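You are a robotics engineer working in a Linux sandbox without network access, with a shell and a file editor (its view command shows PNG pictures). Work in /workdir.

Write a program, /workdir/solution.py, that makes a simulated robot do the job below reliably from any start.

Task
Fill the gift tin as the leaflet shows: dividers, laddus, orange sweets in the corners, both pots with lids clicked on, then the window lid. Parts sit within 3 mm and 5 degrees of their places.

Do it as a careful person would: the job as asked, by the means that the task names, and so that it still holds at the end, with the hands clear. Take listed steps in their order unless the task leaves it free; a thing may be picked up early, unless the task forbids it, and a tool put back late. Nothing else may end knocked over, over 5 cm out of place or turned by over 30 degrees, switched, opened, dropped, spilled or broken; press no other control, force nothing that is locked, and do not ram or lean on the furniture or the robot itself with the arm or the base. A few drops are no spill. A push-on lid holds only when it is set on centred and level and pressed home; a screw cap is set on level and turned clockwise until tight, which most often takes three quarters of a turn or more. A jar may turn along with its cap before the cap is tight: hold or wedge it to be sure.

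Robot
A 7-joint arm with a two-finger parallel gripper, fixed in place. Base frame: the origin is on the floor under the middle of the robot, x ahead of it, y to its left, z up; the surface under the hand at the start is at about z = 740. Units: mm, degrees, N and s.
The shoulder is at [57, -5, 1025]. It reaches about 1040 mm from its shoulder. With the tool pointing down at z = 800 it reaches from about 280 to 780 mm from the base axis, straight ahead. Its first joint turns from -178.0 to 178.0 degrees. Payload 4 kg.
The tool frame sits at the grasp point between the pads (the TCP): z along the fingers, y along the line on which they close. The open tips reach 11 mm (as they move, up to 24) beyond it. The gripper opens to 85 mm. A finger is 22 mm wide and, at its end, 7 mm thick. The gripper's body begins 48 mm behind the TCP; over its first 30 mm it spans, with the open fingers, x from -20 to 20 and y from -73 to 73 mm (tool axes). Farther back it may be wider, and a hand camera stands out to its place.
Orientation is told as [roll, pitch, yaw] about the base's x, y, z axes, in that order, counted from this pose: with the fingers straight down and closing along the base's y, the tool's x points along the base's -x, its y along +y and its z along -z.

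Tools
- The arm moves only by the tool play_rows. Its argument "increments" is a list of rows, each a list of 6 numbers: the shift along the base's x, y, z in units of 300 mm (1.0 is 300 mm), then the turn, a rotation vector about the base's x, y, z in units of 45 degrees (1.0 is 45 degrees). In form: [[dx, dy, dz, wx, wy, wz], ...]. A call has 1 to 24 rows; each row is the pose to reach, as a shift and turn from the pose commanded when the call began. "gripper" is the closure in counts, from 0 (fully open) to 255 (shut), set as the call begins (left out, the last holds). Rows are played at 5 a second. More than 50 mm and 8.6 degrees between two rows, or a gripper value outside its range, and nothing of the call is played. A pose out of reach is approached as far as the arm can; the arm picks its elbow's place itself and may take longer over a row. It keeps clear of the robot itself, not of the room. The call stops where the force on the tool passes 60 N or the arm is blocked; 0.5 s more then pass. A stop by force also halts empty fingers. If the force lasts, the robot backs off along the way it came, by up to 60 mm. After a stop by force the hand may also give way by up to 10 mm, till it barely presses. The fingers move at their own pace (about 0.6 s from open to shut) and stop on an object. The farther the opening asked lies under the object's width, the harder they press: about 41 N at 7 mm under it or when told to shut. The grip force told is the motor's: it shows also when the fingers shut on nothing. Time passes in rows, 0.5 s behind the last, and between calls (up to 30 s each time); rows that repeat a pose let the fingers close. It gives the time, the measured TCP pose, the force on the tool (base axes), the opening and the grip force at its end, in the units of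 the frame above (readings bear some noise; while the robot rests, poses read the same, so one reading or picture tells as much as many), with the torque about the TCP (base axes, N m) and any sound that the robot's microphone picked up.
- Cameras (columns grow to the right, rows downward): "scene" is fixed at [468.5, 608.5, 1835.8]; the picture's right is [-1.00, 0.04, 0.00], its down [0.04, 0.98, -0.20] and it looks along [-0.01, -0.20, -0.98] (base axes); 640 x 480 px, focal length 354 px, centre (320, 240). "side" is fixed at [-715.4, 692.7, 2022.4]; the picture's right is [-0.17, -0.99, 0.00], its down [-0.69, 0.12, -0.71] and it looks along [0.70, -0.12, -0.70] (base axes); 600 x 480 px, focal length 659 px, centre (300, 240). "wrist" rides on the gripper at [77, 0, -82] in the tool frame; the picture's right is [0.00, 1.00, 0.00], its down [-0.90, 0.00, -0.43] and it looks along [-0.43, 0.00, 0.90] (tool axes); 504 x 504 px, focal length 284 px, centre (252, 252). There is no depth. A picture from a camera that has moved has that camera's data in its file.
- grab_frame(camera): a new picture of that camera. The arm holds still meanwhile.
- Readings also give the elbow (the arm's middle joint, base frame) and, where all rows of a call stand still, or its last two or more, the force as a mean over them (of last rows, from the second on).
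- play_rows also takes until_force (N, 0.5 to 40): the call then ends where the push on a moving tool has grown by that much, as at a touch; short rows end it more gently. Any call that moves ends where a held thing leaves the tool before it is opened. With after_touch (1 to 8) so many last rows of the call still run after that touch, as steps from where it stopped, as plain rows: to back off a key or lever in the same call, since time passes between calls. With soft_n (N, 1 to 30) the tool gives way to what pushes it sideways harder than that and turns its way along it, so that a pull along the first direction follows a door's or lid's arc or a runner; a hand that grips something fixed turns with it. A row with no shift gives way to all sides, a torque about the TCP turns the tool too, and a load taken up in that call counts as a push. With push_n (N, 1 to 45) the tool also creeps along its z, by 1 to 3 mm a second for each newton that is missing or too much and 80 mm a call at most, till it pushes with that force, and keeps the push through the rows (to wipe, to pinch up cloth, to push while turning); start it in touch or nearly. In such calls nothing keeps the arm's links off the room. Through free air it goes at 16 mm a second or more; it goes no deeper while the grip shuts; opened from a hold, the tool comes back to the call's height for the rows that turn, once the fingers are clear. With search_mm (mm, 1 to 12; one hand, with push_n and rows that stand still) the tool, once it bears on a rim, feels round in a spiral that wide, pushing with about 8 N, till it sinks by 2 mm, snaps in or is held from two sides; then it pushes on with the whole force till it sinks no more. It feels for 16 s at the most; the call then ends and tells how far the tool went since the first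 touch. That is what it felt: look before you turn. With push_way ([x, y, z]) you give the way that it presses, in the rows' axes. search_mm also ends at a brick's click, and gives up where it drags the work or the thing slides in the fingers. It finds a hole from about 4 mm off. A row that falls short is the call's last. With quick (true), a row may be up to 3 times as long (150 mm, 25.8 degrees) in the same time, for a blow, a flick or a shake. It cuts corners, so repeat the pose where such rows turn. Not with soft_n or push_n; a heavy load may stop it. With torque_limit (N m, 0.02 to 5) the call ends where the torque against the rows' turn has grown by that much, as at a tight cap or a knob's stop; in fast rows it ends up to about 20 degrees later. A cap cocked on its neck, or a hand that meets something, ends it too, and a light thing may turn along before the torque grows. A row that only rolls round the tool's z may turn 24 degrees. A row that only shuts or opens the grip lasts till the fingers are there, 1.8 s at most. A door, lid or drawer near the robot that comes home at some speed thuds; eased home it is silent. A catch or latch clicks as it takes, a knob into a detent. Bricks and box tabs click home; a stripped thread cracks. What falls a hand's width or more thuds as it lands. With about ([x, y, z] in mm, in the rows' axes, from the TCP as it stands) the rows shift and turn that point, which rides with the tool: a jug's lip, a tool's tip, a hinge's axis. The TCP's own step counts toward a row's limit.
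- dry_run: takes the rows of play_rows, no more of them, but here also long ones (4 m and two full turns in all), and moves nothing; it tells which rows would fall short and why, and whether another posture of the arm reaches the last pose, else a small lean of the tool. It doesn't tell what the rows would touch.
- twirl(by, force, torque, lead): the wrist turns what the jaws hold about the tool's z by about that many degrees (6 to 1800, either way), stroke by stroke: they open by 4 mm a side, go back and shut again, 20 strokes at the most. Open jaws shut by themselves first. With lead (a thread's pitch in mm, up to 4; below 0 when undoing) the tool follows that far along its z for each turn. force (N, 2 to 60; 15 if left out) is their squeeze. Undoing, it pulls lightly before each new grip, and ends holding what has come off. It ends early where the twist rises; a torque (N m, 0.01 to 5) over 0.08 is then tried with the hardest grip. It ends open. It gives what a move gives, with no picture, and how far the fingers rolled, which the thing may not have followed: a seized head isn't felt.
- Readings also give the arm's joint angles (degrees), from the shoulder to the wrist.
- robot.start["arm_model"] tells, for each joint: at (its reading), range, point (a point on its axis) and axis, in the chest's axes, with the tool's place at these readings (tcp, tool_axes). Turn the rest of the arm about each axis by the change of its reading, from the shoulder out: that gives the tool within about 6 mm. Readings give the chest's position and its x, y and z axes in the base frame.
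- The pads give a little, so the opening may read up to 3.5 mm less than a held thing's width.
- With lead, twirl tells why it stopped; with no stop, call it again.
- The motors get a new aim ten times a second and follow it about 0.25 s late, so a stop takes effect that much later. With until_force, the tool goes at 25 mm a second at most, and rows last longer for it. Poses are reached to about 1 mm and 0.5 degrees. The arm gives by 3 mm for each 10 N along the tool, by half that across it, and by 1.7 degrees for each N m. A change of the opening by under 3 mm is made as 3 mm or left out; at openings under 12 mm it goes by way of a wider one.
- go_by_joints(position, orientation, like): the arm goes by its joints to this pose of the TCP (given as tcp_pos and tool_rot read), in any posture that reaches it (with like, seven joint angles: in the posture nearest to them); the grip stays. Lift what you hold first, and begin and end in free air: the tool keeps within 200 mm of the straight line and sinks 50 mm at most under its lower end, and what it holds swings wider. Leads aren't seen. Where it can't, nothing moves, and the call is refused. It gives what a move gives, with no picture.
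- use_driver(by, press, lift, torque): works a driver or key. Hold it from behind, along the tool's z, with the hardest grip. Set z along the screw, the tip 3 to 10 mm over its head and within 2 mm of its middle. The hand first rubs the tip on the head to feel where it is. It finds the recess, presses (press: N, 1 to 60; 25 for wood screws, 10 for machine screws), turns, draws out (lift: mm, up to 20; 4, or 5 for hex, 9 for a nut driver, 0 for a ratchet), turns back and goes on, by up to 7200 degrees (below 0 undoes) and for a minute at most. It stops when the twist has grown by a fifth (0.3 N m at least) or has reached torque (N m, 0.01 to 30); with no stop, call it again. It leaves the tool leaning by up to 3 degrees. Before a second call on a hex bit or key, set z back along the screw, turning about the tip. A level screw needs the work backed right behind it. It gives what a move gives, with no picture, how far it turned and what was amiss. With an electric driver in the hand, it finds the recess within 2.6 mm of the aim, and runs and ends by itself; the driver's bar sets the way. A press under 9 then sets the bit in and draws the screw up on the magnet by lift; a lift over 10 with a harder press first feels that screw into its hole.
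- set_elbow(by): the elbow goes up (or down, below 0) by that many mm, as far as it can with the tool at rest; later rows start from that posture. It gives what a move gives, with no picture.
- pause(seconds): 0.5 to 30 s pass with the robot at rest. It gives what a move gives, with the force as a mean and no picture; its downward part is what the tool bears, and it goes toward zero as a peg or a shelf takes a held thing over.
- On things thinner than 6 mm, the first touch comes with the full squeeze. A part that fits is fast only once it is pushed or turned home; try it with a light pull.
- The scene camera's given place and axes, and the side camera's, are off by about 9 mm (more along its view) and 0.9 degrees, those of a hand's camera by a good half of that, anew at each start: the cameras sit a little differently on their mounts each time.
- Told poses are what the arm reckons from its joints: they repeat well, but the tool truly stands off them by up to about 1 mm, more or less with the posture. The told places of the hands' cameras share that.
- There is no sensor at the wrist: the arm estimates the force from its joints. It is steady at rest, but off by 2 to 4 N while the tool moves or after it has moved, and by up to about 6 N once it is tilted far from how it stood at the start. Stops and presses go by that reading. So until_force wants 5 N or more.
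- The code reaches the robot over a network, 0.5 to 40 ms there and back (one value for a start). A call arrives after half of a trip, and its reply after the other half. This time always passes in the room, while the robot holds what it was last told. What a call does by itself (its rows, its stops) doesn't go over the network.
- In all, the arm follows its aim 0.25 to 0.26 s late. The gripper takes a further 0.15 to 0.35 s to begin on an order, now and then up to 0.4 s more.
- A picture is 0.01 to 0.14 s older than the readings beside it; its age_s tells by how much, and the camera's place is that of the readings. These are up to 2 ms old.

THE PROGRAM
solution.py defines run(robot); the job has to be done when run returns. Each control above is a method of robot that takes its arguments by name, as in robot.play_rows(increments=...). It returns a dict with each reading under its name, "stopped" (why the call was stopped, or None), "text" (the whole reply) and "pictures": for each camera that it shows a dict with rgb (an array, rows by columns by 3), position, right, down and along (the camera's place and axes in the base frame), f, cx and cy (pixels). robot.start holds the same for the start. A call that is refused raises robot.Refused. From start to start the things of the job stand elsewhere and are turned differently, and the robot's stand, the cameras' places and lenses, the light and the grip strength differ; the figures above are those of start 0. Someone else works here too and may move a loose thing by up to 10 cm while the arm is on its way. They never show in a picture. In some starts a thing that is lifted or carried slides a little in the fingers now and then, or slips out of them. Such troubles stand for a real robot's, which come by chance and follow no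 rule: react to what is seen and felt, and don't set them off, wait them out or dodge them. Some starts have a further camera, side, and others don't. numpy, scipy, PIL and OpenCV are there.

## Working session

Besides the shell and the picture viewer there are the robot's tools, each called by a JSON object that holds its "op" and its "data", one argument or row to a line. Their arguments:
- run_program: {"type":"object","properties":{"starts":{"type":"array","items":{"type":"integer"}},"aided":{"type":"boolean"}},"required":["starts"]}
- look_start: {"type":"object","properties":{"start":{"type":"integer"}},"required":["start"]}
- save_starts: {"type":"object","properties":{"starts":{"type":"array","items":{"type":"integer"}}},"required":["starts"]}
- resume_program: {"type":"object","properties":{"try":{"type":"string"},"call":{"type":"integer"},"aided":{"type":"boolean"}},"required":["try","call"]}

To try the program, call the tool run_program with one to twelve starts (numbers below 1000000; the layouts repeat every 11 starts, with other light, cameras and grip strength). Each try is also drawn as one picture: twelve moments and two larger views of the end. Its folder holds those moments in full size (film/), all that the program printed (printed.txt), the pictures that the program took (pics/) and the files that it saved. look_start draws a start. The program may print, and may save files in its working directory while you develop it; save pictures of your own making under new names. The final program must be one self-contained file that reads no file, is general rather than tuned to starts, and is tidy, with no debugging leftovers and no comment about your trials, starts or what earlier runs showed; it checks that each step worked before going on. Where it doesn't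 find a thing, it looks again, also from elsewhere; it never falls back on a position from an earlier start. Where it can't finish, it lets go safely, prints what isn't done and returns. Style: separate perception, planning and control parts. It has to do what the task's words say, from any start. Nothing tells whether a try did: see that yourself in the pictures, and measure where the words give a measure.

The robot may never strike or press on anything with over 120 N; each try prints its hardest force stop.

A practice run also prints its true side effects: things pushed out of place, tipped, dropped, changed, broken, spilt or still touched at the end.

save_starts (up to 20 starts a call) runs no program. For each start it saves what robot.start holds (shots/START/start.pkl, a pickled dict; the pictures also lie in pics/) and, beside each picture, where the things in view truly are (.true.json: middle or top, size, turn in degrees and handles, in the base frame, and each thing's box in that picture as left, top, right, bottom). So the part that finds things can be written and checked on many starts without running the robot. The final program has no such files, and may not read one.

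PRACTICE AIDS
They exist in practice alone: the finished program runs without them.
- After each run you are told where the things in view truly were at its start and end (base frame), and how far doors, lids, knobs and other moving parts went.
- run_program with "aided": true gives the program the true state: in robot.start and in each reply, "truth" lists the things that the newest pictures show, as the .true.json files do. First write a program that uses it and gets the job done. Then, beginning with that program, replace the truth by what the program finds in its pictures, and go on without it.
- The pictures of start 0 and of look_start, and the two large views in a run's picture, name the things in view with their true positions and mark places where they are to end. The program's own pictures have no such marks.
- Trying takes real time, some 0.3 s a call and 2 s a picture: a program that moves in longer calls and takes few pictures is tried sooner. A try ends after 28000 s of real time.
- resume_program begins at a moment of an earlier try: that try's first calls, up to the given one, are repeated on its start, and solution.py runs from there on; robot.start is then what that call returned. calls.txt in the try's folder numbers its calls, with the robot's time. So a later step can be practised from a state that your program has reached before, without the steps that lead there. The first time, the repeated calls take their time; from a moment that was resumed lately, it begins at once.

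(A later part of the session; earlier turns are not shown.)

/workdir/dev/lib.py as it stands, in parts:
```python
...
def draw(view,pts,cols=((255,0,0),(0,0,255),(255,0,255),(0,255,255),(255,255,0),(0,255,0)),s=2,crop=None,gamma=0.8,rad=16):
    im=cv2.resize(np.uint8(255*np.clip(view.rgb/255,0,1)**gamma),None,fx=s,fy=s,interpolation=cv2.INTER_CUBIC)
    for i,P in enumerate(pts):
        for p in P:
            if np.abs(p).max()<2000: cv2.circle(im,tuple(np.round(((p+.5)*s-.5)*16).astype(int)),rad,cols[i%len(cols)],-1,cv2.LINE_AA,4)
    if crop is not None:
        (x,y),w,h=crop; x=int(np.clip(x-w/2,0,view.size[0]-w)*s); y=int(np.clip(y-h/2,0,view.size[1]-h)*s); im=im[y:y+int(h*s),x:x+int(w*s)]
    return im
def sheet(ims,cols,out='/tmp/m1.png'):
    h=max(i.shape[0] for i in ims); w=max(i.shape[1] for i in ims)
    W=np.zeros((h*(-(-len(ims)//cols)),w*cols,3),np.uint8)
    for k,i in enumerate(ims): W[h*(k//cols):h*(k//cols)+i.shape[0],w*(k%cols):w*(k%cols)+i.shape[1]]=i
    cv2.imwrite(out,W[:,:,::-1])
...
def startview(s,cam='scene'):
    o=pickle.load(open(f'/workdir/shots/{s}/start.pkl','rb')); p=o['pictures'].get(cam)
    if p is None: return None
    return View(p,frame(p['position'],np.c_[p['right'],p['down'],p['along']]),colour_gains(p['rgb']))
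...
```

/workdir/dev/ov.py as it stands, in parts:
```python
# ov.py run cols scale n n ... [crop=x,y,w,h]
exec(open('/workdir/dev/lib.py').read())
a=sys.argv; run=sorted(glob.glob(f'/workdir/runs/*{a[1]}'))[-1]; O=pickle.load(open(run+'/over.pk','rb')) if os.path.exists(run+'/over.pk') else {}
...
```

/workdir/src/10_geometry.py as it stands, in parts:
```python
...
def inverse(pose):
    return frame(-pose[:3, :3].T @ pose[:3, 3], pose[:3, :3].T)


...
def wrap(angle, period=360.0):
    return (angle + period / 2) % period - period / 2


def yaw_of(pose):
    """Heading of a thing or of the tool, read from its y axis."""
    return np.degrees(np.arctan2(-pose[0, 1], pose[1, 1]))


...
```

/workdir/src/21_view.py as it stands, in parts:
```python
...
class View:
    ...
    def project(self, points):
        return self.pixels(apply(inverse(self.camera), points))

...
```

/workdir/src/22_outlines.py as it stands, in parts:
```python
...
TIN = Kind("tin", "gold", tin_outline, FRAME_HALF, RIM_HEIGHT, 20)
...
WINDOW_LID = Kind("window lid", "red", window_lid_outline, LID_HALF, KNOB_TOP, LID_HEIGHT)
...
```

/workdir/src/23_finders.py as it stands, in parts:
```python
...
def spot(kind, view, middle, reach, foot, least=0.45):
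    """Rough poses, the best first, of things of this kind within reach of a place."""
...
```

View /tmp/m1.png

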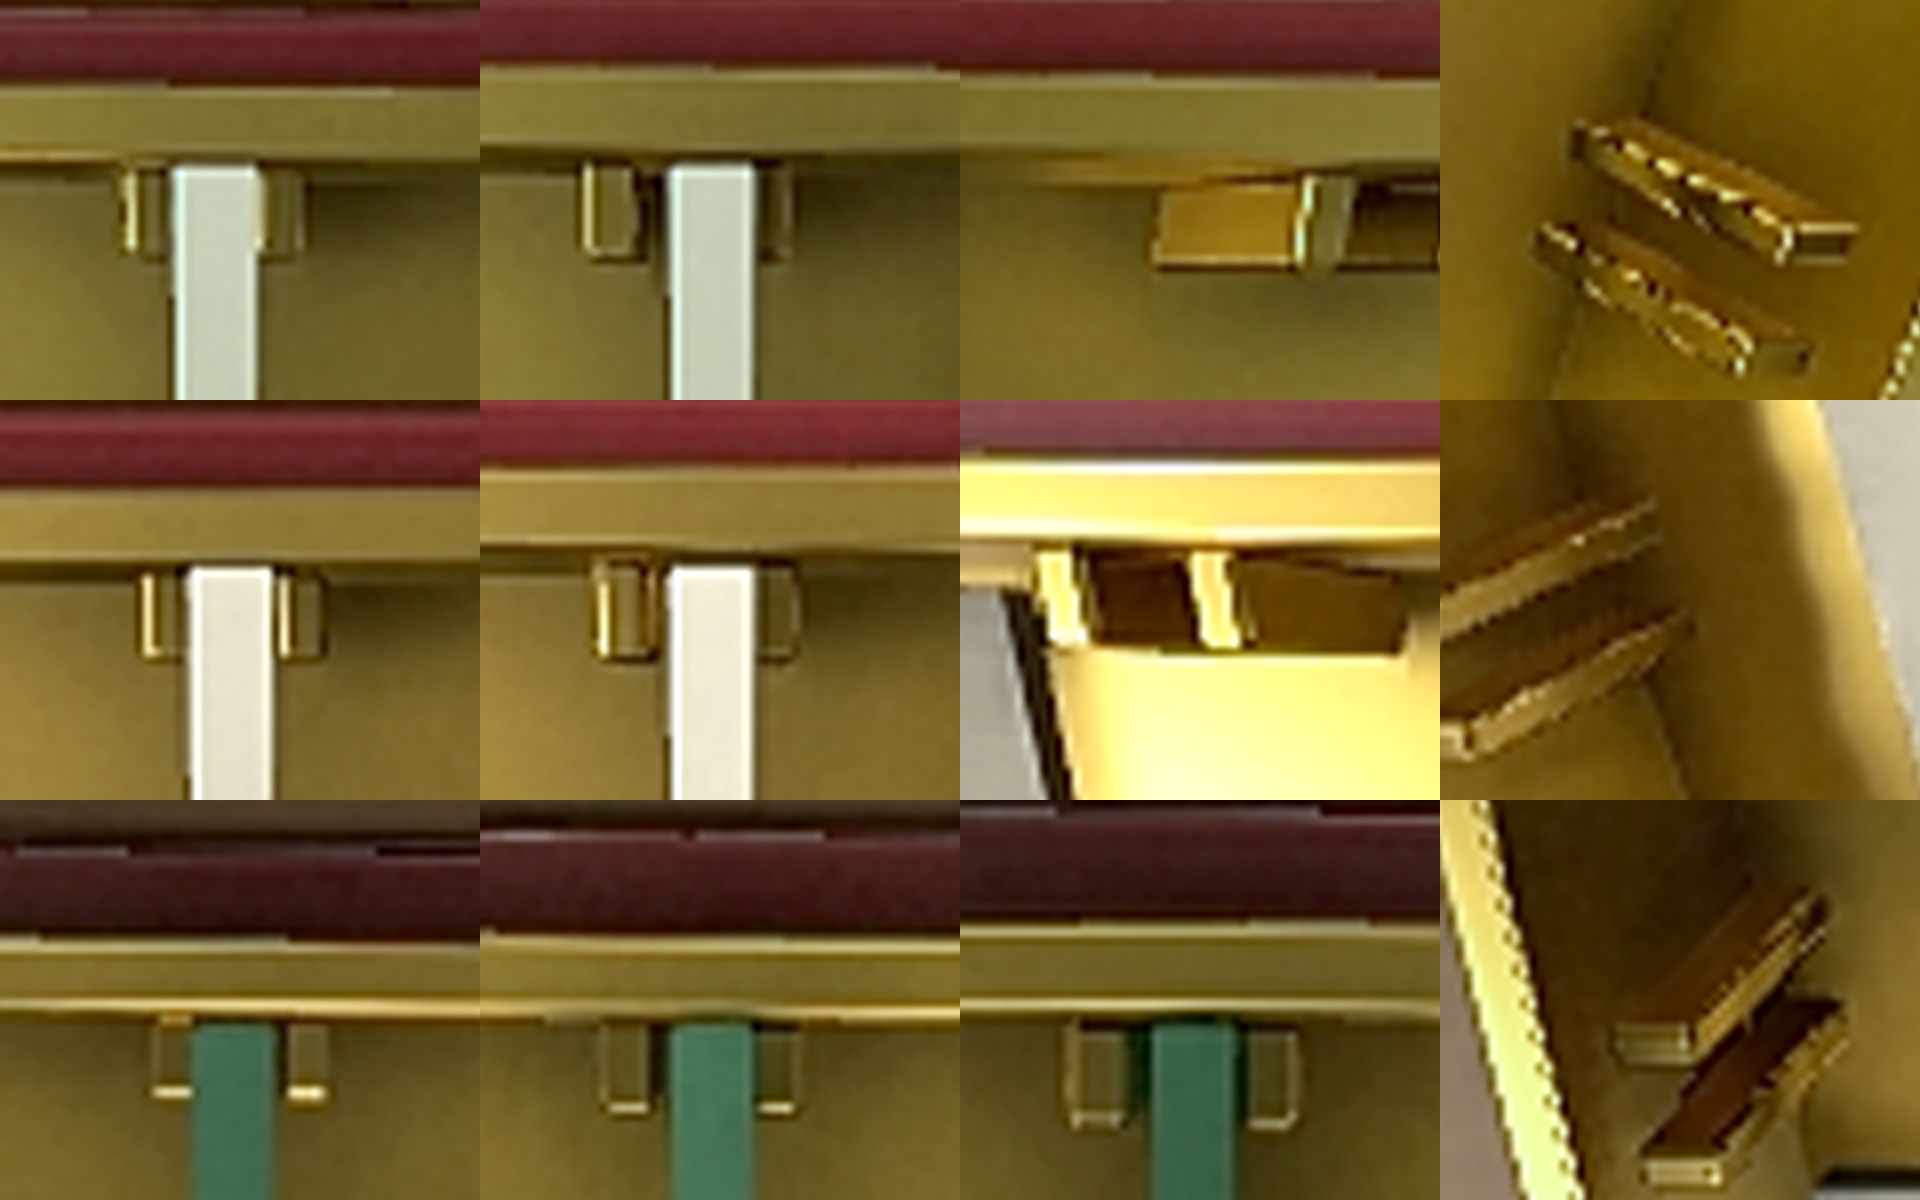

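```bash
cd /workdir; cat > /tmp/c.py <<'E'
exec(open('/workdir/dev/lib.py').read())
ims=[]
for s in range(20):
    v=startview(s); L=spot(WINDOW_LID,v,(700,100),800,740)[0]; T=spot(TIN,v,(600,100),600,740,.3)[0]
    w=startview(s,'side')
    if w is None: continue
    rad=np.degrees(np.arctan2(L[1,3],L[0,3]-60)); eye=inverse(L)@np.r_[w.camera[:3,3],1]
    n=L[:3,1]*np.sign(eye[1]); a=wrap(np.degrees(np.arctan2(n[1],n[0]))-rad)
    print(s,'r',np.hypot(L[0,3]-60,L[1,3]).round(),'yaw-rad',wrap(yaw_of(L)-rad,180).round(),'seen side faces',a.round())
    im=draw(w,[],s=2.5,crop=(w.project(L[:3,3]),150,110)).copy(); cv2.putText(im,f'{s} {a:.0f}',(4,20),0,.7,(255,255,255),2); ims.append(im)
sheet(ims,5)
E
python /tmp/c.py
```

```text
0 r 956.0 yaw-rad -87.0 seen side faces -177.0
1 r 905.0 yaw-rad 16.0 seen side faces -74.0
2 r 849.0 yaw-rad 42.0 seen side faces -48.0
3 r 889.0 yaw-rad 6.0 seen side faces -84.0
4 r 910.0 yaw-rad -57.0 seen side faces -147.0
5 r 877.0 yaw-rad 46.0 seen side faces 136.0
6 r 869.0 yaw-rad 14.0 seen side faces -76.0
7 r 916.0 yaw-rad -72.0 seen side faces -162.0
8 r 861.0 yaw-rad 6.0 seen side faces 96.0
9 r 889.0 yaw-rad 5.0 seen side faces -85.0
10 r 898.0 yaw-rad 8.0 seen side faces -82.0
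11 r 935.0 yaw-rad -86.0 seen side faces -176.0
12 r 895.0 yaw-rad 15.0 seen side faces -75.0
13 r 857.0 yaw-rad 42.0 seen side faces -48.0
14 r 869.0 yaw-rad 6.0 seen side faces -84.0
15 r 927.0 yaw-rad -57.0 seen side faces 33.0
16 r 895.0 yaw-rad 46.0 seen side faces -44.0
17 r 884.0 yaw-rad 14.0 seen side faces -76.0
18 r 920.0 yaw-rad -72.0 seen side faces -162.0
19 r 872.0 yaw-rad 8.0 seen side faces 98.0
```

View /tmp/m1.png

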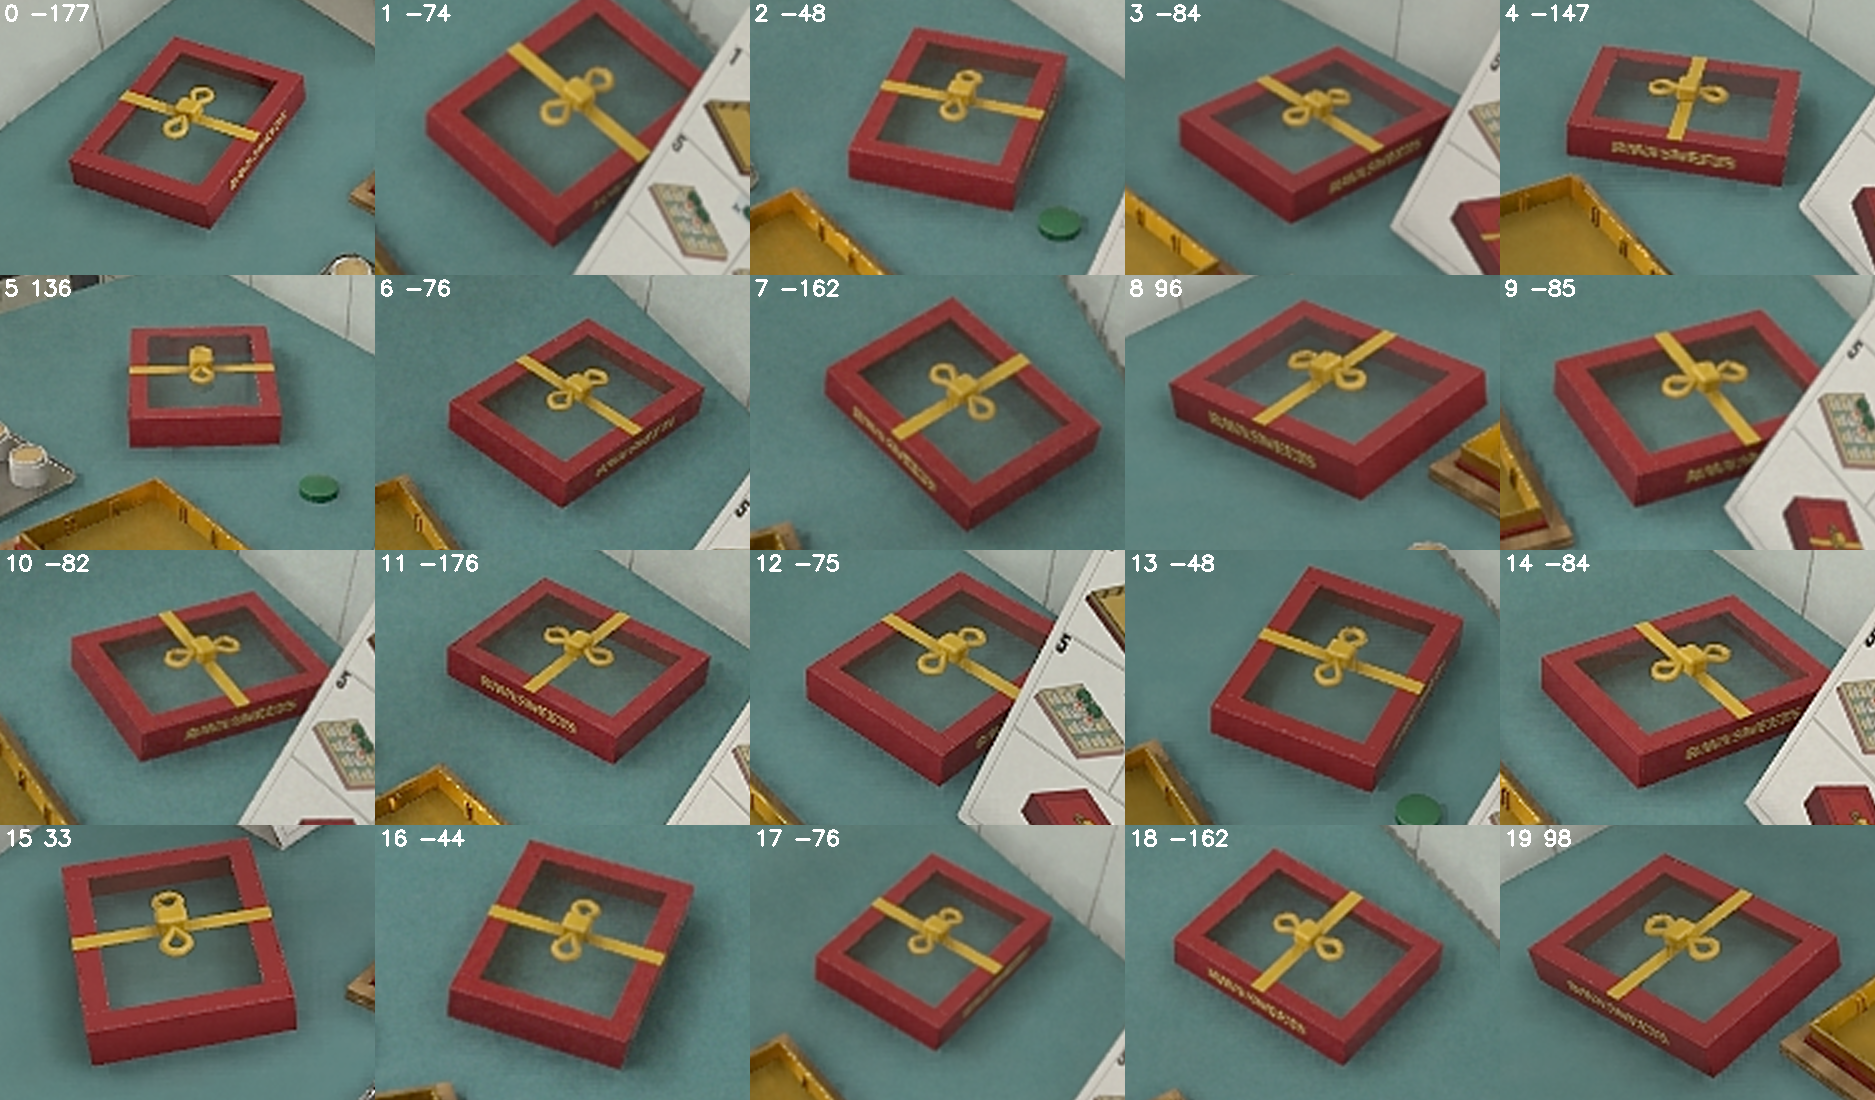

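```bash
cd /workdir && ls -la . src dev && wc -l src/* && cat src/00_header* src/10_geometry* src/20_parts* src/21_view*
```

```text
.:
total 84
drwxr-xr-x  8 agent agent  4096 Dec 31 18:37 .
drwxr-xr-x 22 root  root   4096 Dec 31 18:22 ..
drwxr-xr-x  2 agent agent  4096 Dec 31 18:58 dev
drwxr-xr-x  2 agent agent  4096 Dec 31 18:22 pics
drwxr-xr-x 15 agent agent  4096 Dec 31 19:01 runs
drwxr-xr-x 22 agent agent  4096 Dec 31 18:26 shots
-rw-r--r--  1 agent agent   653 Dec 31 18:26 show.py
-rw-r--r--  1 agent agent 46811 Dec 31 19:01 solution.py
drwxr-xr-x  2 agent agent  4096 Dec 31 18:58 src
drwxr-xr-x  3 agent agent  4096 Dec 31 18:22 start0

dev:
total 68
drwxr-xr-x 2 agent agent 4096 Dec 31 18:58 .
drwxr-xr-x 8 agent agent 4096 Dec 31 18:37 ..
-rw-r--r-- 1 agent agent 2839 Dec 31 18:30 base.py
-rwxr-xr-x 1 agent agent  331 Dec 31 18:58 build.sh
-rw-r--r-- 1 agent agent 4587 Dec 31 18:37 cal.py
-rw-r--r-- 1 agent agent 2328 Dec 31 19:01 debug.py
-rw-r--r-- 1 agent agent 1954 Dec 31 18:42 dims.py
-rw-r--r-- 1 agent agent 1929 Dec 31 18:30 ex1.py
-rw-r--r-- 1 agent agent 3101 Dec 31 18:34 ex2.py
-rw-r--r-- 1 agent agent 1168 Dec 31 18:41 joint.pk
-rw-r--r-- 1 agent agent 2756 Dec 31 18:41 joint.py
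-rw-r--r-- 1 agent agent 2448 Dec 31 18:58 lib.py
-rw-r--r-- 1 agent agent  601 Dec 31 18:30 mont.py
-rw-r--r-- 1 agent agent  680 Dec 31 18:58 ov.py
-rw-r--r-- 1 agent agent 3268 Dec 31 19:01 t1.py
-rw-r--r-- 1 agent agent  996 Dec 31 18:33 zoom.py

src:
total 68
drwxr-xr-x 2 agent agent 4096 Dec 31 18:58 .
drwxr-xr-x 8 agent agent 4096 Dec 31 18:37 ..
-rw-r--r-- 1 agent agent  423 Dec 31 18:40 00_header.py
-rw-r--r-- 1 agent agent 2284 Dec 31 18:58 10_geometry.py
-rw-r--r-- 1 agent agent 1838 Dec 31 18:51 20_parts.py
-rw-r--r-- 1 agent agent 8981 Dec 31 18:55 21_view.py
-rw-r--r-- 1 agent agent 6632 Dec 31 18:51 22_outlines.py
-rw-r--r-- 1 agent agent 3243 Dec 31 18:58 23_finders.py
-rw-r--r-- 1 agent agent 3841 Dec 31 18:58 24_measuring.py
-rw-r--r-- 1 agent agent 5398 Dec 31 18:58 30_planning.py
-rw-r--r-- 1 agent agent 2439 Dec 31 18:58 31_grips.py
-rw-r--r-- 1 agent agent 2559 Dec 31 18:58 40_control.py
-rw-r--r-- 1 agent agent 3561 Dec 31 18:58 50_job.py
   14 src/00_header.py
   85 src/10_geometry.py
   35 src/20_parts.py
  197 src/21_view.py
  154 src/22_outlines.py
   60 src/23_finders.py
   90 src/24_measuring.py
  126 src/30_planning.py
   61 src/31_grips.py
   57 src/40_control.py
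   74 src/50_job.py
  953 total
"""Fills the gift tin as its leaflet shows, with a 7-joint arm, a parallel gripper and cameras.

Lengths are in mm, angles in degrees and forces in N; poses are 4 x 4 matrices in the base frame.
"""

import itertools
from dataclasses import dataclass, field
from functools import cached_property, partial

import cv2
import numpy as np
from scipy.optimize import least_squares
from scipy.spatial.transform import Rotation

# ----------------------------------------------------------------------------------------------
# Geometry
# ----------------------------------------------------------------------------------------------

UP = np.array([0.0, 0.0, 1.0])
TOOL_DOWN = np.diag([-1.0, 1.0, -1.0])


def turn(axis, degrees):
    return Rotation.from_euler(axis, degrees, degrees=True).as_matrix()


def frame(position=(0, 0, 0), rotation=None):
    """A 4 x 4 pose."""
    pose = np.eye(4)
    pose[:3, 3] = position
    if rotation is not None:
        pose[:3, :3] = rotation
    return pose


def level(x, y, z, yaw=0.0):
    """The pose of a thing that stands upright."""
    return frame((x, y, z), turn("z", yaw))


def nudge(vector):
    """A pose from a shift (mm) and a rotation vector (degrees)."""
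    return frame(vector[:3], Rotation.from_rotvec(vector[3:6], degrees=True).as_matrix())


def inverse(pose):
    return frame(-pose[:3, :3].T @ pose[:3, 3], pose[:3, :3].T)


def apply(pose, points):
    return np.asarray(points, float) @ pose[:3, :3].T + pose[:3, 3]


def shifted(pose, by):
    return frame(pose[:3, 3] + by, pose[:3, :3])


def raised(pose, height):
    return shifted(pose, UP * height)


def offset(start, goal):
    """Shift and rotation vector, in base axes, that lead from one pose to another."""
    spin = Rotation.from_matrix(goal[:3, :3] @ start[:3, :3].T).as_rotvec(degrees=True)
    return np.r_[goal[:3, 3] - start[:3, 3], spin]


def moved(pose, way):
    """The pose after a shift and a turn, both in base axes."""
    return frame(pose[:3, 3] + way[:3], nudge(way)[:3, :3] @ pose[:3, :3])


def wrap(angle, period=360.0):
    return (angle + period / 2) % period - period / 2


def yaw_of(pose):
    """Heading of a thing or of the tool, read from its y axis."""
    return np.degrees(np.arctan2(-pose[0, 1], pose[1, 1]))


def tilt_of(pose):
    return np.degrees(np.arccos(np.clip(pose[2, 2], -1, 1)))


def apart(a, b):
    """Horizontal distance of two poses."""
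    return np.linalg.norm(a[:2, 3] - b[:2, 3])


def unit(vectors):
    vectors = np.asarray(vectors, float)
    return vectors / np.maximum(np.linalg.norm(vectors, axis=-1, keepdims=True), 1e-9)


def box_corners(xs, ys, zs):
    return np.array(list(itertools.product(xs, ys, zs)), float)


# ----------------------------------------------------------------------------------------------
# Sizes of the gripper and of the parts
# ----------------------------------------------------------------------------------------------

OPEN_GAP = 85.2
CAMERA_MOUNT = frame((76.9, 0, -81.5), turn("y", -25.5) @ turn("z", 90))

# A thing's frame stands in the middle of its foot, x along its length. Pairs are half sizes.
TABLE_HEIGHT = 740.0
TIN_INSIDE, TIN_OUTSIDE, RIM_HEIGHT, TIN_FLOOR, CELL_PITCH = (102.0, 76.55), (104.95, 79.5), 32.8, 4.0, 51.0
FRAME_HALF, FRAME_HEIGHT = (124.64, 99.15), 12.2
RACK_HALF, RACK_HEIGHT, RACK_FLOOR, RACK_SLOTS = (50.2, 65.9), 18.8, 12.0, (-54, -27, 0, 27, 54)
LID_HALF, LID_HEIGHT, WINDOW_HALF, RIBBON_HALF = (109.57, 83.98), 36.6, (88.39, 62.74), 7.17
KNOB_HALF, KNOB_TOP = (10.0, 13.0), 55.0
LEAFLET_HALF, LEAFLET_DEPTH, LEAFLET_HEIGHT = 210.0, 150.0, 257.0
DIVIDER_THICKNESS, DIVIDER_HEIGHT, TRAY_FLOOR = 3.0, 20.0, 4.0


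def tip_reach(gap):
    """How far the finger tips stand beyond the TCP at this opening."""
    return float(np.interp(gap, (8.4, 25.1, 45.2, 65.4, OPEN_GAP), (24.2, 23.8, 21.7, 17.7, 11.2)))


def gripper_solids(gap):
    """Convex pieces, in the tool frame, that together enclose the fingers and the palm."""
    tip, solids = tip_reach(gap), [box_corners((-38, 20), (-38, 38), (-78, -49))]
    for side in (-1, 1):
        solids.append(box_corners((-11, 11), side * (gap / 2 + np.array([0, 7.0])), (tip - 38, tip)))
        knuckle = box_corners((-14, 14), side * (gap / 2 + np.array([1, 21.0])), [tip - 36])
        back = box_corners((-8, 8), side * (gap / 2 + np.array([7, 11.0])), [tip - 6])
        root = box_corners((-19, 19), side * np.array([8.0, 50 + gap / 4]), [-72])
        solids += [np.vstack([back, knuckle]), np.vstack([knuckle, root])]
    return solids


# ----------------------------------------------------------------------------------------------
# Perception: pictures and edge fitting
# ----------------------------------------------------------------------------------------------

TABLE_COLOUR = np.array([80.0, 118.0, 114.0])

# Hue, saturation and value ranges, once the picture is balanced on the table top.
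COLOURS = {
    "table": ((158, 200), (0.17, 1), (0.08, 9)),
    "green": ((100, 158), (0.36, 1), (0.06, 9)),
    "red": ((-25, 12), (0.5, 1), (0.1, 9)),
    "gold": ((33, 58), (0.56, 1), (0.15, 9)),
    "orange": ((13, 33), (0.6, 1), (0.3, 9)),
    "brown": ((5, 36), (0.2, 0.68), (0.1, 0.5)),
    "cream": ((34, 62), (0.13, 0.45), (0.45, 9)),
    "powder": ((33, 48), (0.4, 0.62), (0.4, 9)),
    "white": ((-60, 300), (0, 0.14), (0.45, 9)),
}


def colour_gains(rgb):
    """Channel gains that give the table top its usual colour; None if it isn't in the picture."""
    hue, sat, val = cv2.split(cv2.cvtColor(np.float32(rgb) / 255, cv2.COLOR_RGB2HSV))
    table = (hue > 140) & (hue < 200) & (sat > 0.17) & (val > 0.22)
    return TABLE_COLOUR / np.median(rgb[table], axis=0) if table.mean() > 0.02 else None


class View:
    """A colour-balanced picture and its camera. A wrist view also knows the tool and its gap."""

    def __init__(self, picture, camera, gains, tool=None, gap=None):
        self.rgb = np.float32(picture["rgb"] * gains)
        self.focal = picture["f"]
        self.centre = np.array([picture["cx"], picture["cy"]]) - 0.5
        self.size = np.array(self.rgb.shape[1::-1])
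        self.camera, self.tool, self.gap = camera, tool, gap

    def pixels(self, in_camera):
        return in_camera[..., :2] / np.maximum(in_camera[..., 2:], 5.0) * self.focal + self.centre

    def project(self, points):
        return self.pixels(apply(inverse(self.camera), points))

    def on_plane(self, pixels, height):
        """Where the rays through these pixels meet a level plane."""
        flat = (np.asarray(pixels, float) - self.centre) / self.focal
        rays = np.c_[flat, np.ones(len(flat))] @ self.camera[:3, :3].T
        run = (height - self.camera[2, 3]) / np.minimum(rays[:, 2], -0.02)
        return self.camera[:3, 3] + rays * run[:, None]

    @staticmethod
    def sample(image, pixels):
        """Interpolated values at a two-dimensional array of pixels."""
        return cv2.remap(image, np.float32(pixels), None, cv2.INTER_LINEAR)

    @cached_property
    def hsv(self):
        smooth = cv2.GaussianBlur(self.rgb, (0, 0), 0.7)
        hue, sat, val = cv2.split(cv2.cvtColor(smooth / 255, cv2.COLOR_RGB2HSV))
        return np.where(hue > 300, hue - 360, hue), sat, val

    def mask(self, colour):
        """1 where the picture has that colour."""
        within = [(c >= low) & (c <= high) for c, (low, high) in zip(self.hsv, COLOURS[colour])]
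        return np.float32(np.all(within, axis=0))

    def cover(self, solids):
        """1 where any of these convex solids, given by their corners, lies in the picture."""
        covered = np.zeros(self.rgb.shape[:2], np.uint8)
        for corners in solids:
            pixels = np.clip(self.project(corners), -5000, 5000)
            cv2.fillConvexPoly(covered, cv2.convexHull(np.int32(np.round(pixels))), 1)
        return covered

    @cached_property
    def clear(self):
        """1 where things may show: past the gripper, or for a fixed camera on the table top."""
        if self.tool is not None:
            covered = self.cover([apply(self.tool, corners) for corners in gripper_solids(self.gap)])
            return np.float32(1 - cv2.dilate(covered, np.ones((5, 5), np.uint8)))
        table = cv2.morphologyEx(np.uint8(self.mask("table")), cv2.MORPH_OPEN, np.ones((5, 5), np.uint8))
        patches = cv2.findContours(table, cv2.RETR_EXTERNAL, cv2.CHAIN_APPROX_SIMPLE)[0]
        top = np.zeros(table.shape, np.float32)
        if patches:
            cv2.fillConvexPoly(top, cv2.convexHull(max(patches, key=cv2.contourArea)), 1)
        return top

    def lay(self, pose, edges):
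        """Pixels and outward normals of the edges of a thing with this pose in the camera."""
        at = self.pixels(apply(pose, edges[:, :3]))
        along = unit(self.pixels(apply(pose, edges[:, :3] + 0.1 * edges[:, 3:6])) - at)
        outward = self.pixels(apply(pose, edges[:, :3] + 0.1 * edges[:, 6:9])) - at
        normals = np.c_[along[:, 1], -along[:, 0]]
        return at, normals * np.where((normals * outward).sum(1) < 0, -1, 1)[:, None]

    def shows(self, pixels, clear, margin=3):
        inside = np.all((pixels > margin) & (pixels < self.size - 1 - margin), axis=-1)
        column, row = np.moveaxis(np.clip(np.round(pixels), 0, self.size - 1).astype(int), -1, 0)
        return inside if clear is None else inside & (clear[row, column] > 0.5)

    def trace(self, at, normals, contrast, reach):
        """Finds each edge along its normal; gives the pixels and the heights of the steps."""
        steps = np.arange(-reach - 1.5, reach + 1.6, 0.5)
        across = at[:, None] + normals[:, None] * steps[None, :, None]
        along = np.c_[-normals[:, 1], normals[:, 0]][:, None]
        colour = np.mean([self.sample(self.rgb, across + along * s) for s in (-1, 0, 1)], axis=0)
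        drop = (colour[:, :-4] + colour[:, 1:-3] - colour[:, 3:-1] - colour[:, 4:]) / 2
        slope = np.einsum("nkc,nc->nk", drop, contrast)
        steps = steps[3:-3]
        before, here, after = slope[:, :-2], slope[:, 1:-1], slope[:, 2:]
        peaks = np.where((here >= before) & (here >= after), here, 0)
        best = np.argmax(peaks * np.exp(-0.5 * (steps / reach) ** 2), axis=1)
        a, b, c, height = (v[np.arange(len(at)), best] for v in (before, here, after, peaks))
        fine = 0.25 * (a - c) / np.minimum(a - 2 * b + c, -1e-6)
        return at + normals * (steps[best] + np.clip(fine, -0.5, 0.5))[:, None], height


@dataclass
class Sighting:
    """A model seen in one view: parameters give its pose in the camera, the eye its edges."""

    view: View
    outline: object
    in_camera: object
    clear: object = None

    def edges(self, x):
        """The pose, the edges that the picture can show, their pixels and their normals."""
        pose = self.in_camera(x)
        edges = self.outline(inverse(pose)[:3, 3])
        at, normals = self.view.lay(pose, edges)
        seen = self.view.shows(at, self.clear) & (apply(pose, edges[:, :3])[:, 2] > 20)
        return pose, edges[seen], at[seen], normals[seen]


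@dataclass
class Fit:
    """Fitted parameters, and how many of the model's visible edge points bear them out."""

    x: np.ndarray
    hits: int
    visible: int

    @property
    def share(self):
        return self.hits / max(self.visible, 1)


def fit_edges(sightings, x, spread, reaches=(6, 3, 2), least_step=7.0):
    """Moves the models onto the pictures' edges; spread is how far each parameter may stray."""
    x = origin = np.array(x, float)
    hits = visible = 0
    for reach in reaches:
        matches, visible = [], 0
        for sighting in sightings:
            _, edges, at, normals = sighting.edges(x)
            if len(edges):
                found, step = sighting.view.trace(at, normals, edges[:, 9:], reach)
                good = step > least_step
                matches.append((sighting, edges[good, :3], found[good], normals[good]))
                visible += len(edges)

        def misses(x):
            gaps = [((s.view.pixels(apply(s.in_camera(x), points)) - found) * normals).sum(1)
                    for s, points, found, normals in matches]
            return np.concatenate(gaps + [np.zeros(0)])

        def cost(x):
            scale = 0.2 * reach
            gaps = misses(x)
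            tamed = np.sign(gaps) * scale * np.sqrt(np.log1p((gaps / scale) ** 2))
            return np.r_[tamed, 0.5 * (x - origin) / spread]

        x = least_squares(cost, x, max_nfev=20, ftol=1e-5).x
        hits = int((np.abs(misses(x)) < 1.0).sum())
    return Fit(x, hits, visible)


def search_edges(sighting, x, spans, width=2.0, full_step=30.0):
    """The point of a parameter grid around x at which the model's edges meet most contrast."""
    pose, edges, _, normals = sighting.edges(x)
    if not len(edges):
        return np.array(x, float)
    view = sighting.view
    grid = np.array(x, float) + np.array(list(itertools.product(*spans)), float)
    poses = np.array([sighting.in_camera(point) for point in grid])
    at = view.pixels(np.einsum("gij,nj->gni", poses[:, :3, :3], edges[:, :3]) + poses[:, None, :3, 3])
    smooth = cv2.GaussianBlur(view.rgb, (0, 0), width / 2)
    drop = view.sample(smooth, at - normals * width) - view.sample(smooth, at + normals * width)
    step = np.clip(np.einsum("gnc,nc->gn", drop, edges[:, 9:]), -full_step / 2, full_step)
    return grid[np.argmax((step * view.shows(at, sighting.clear, width + 1)).sum(1))]


def span(reach, step):
    return np.arange(-reach, reach + step / 2, step)
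```

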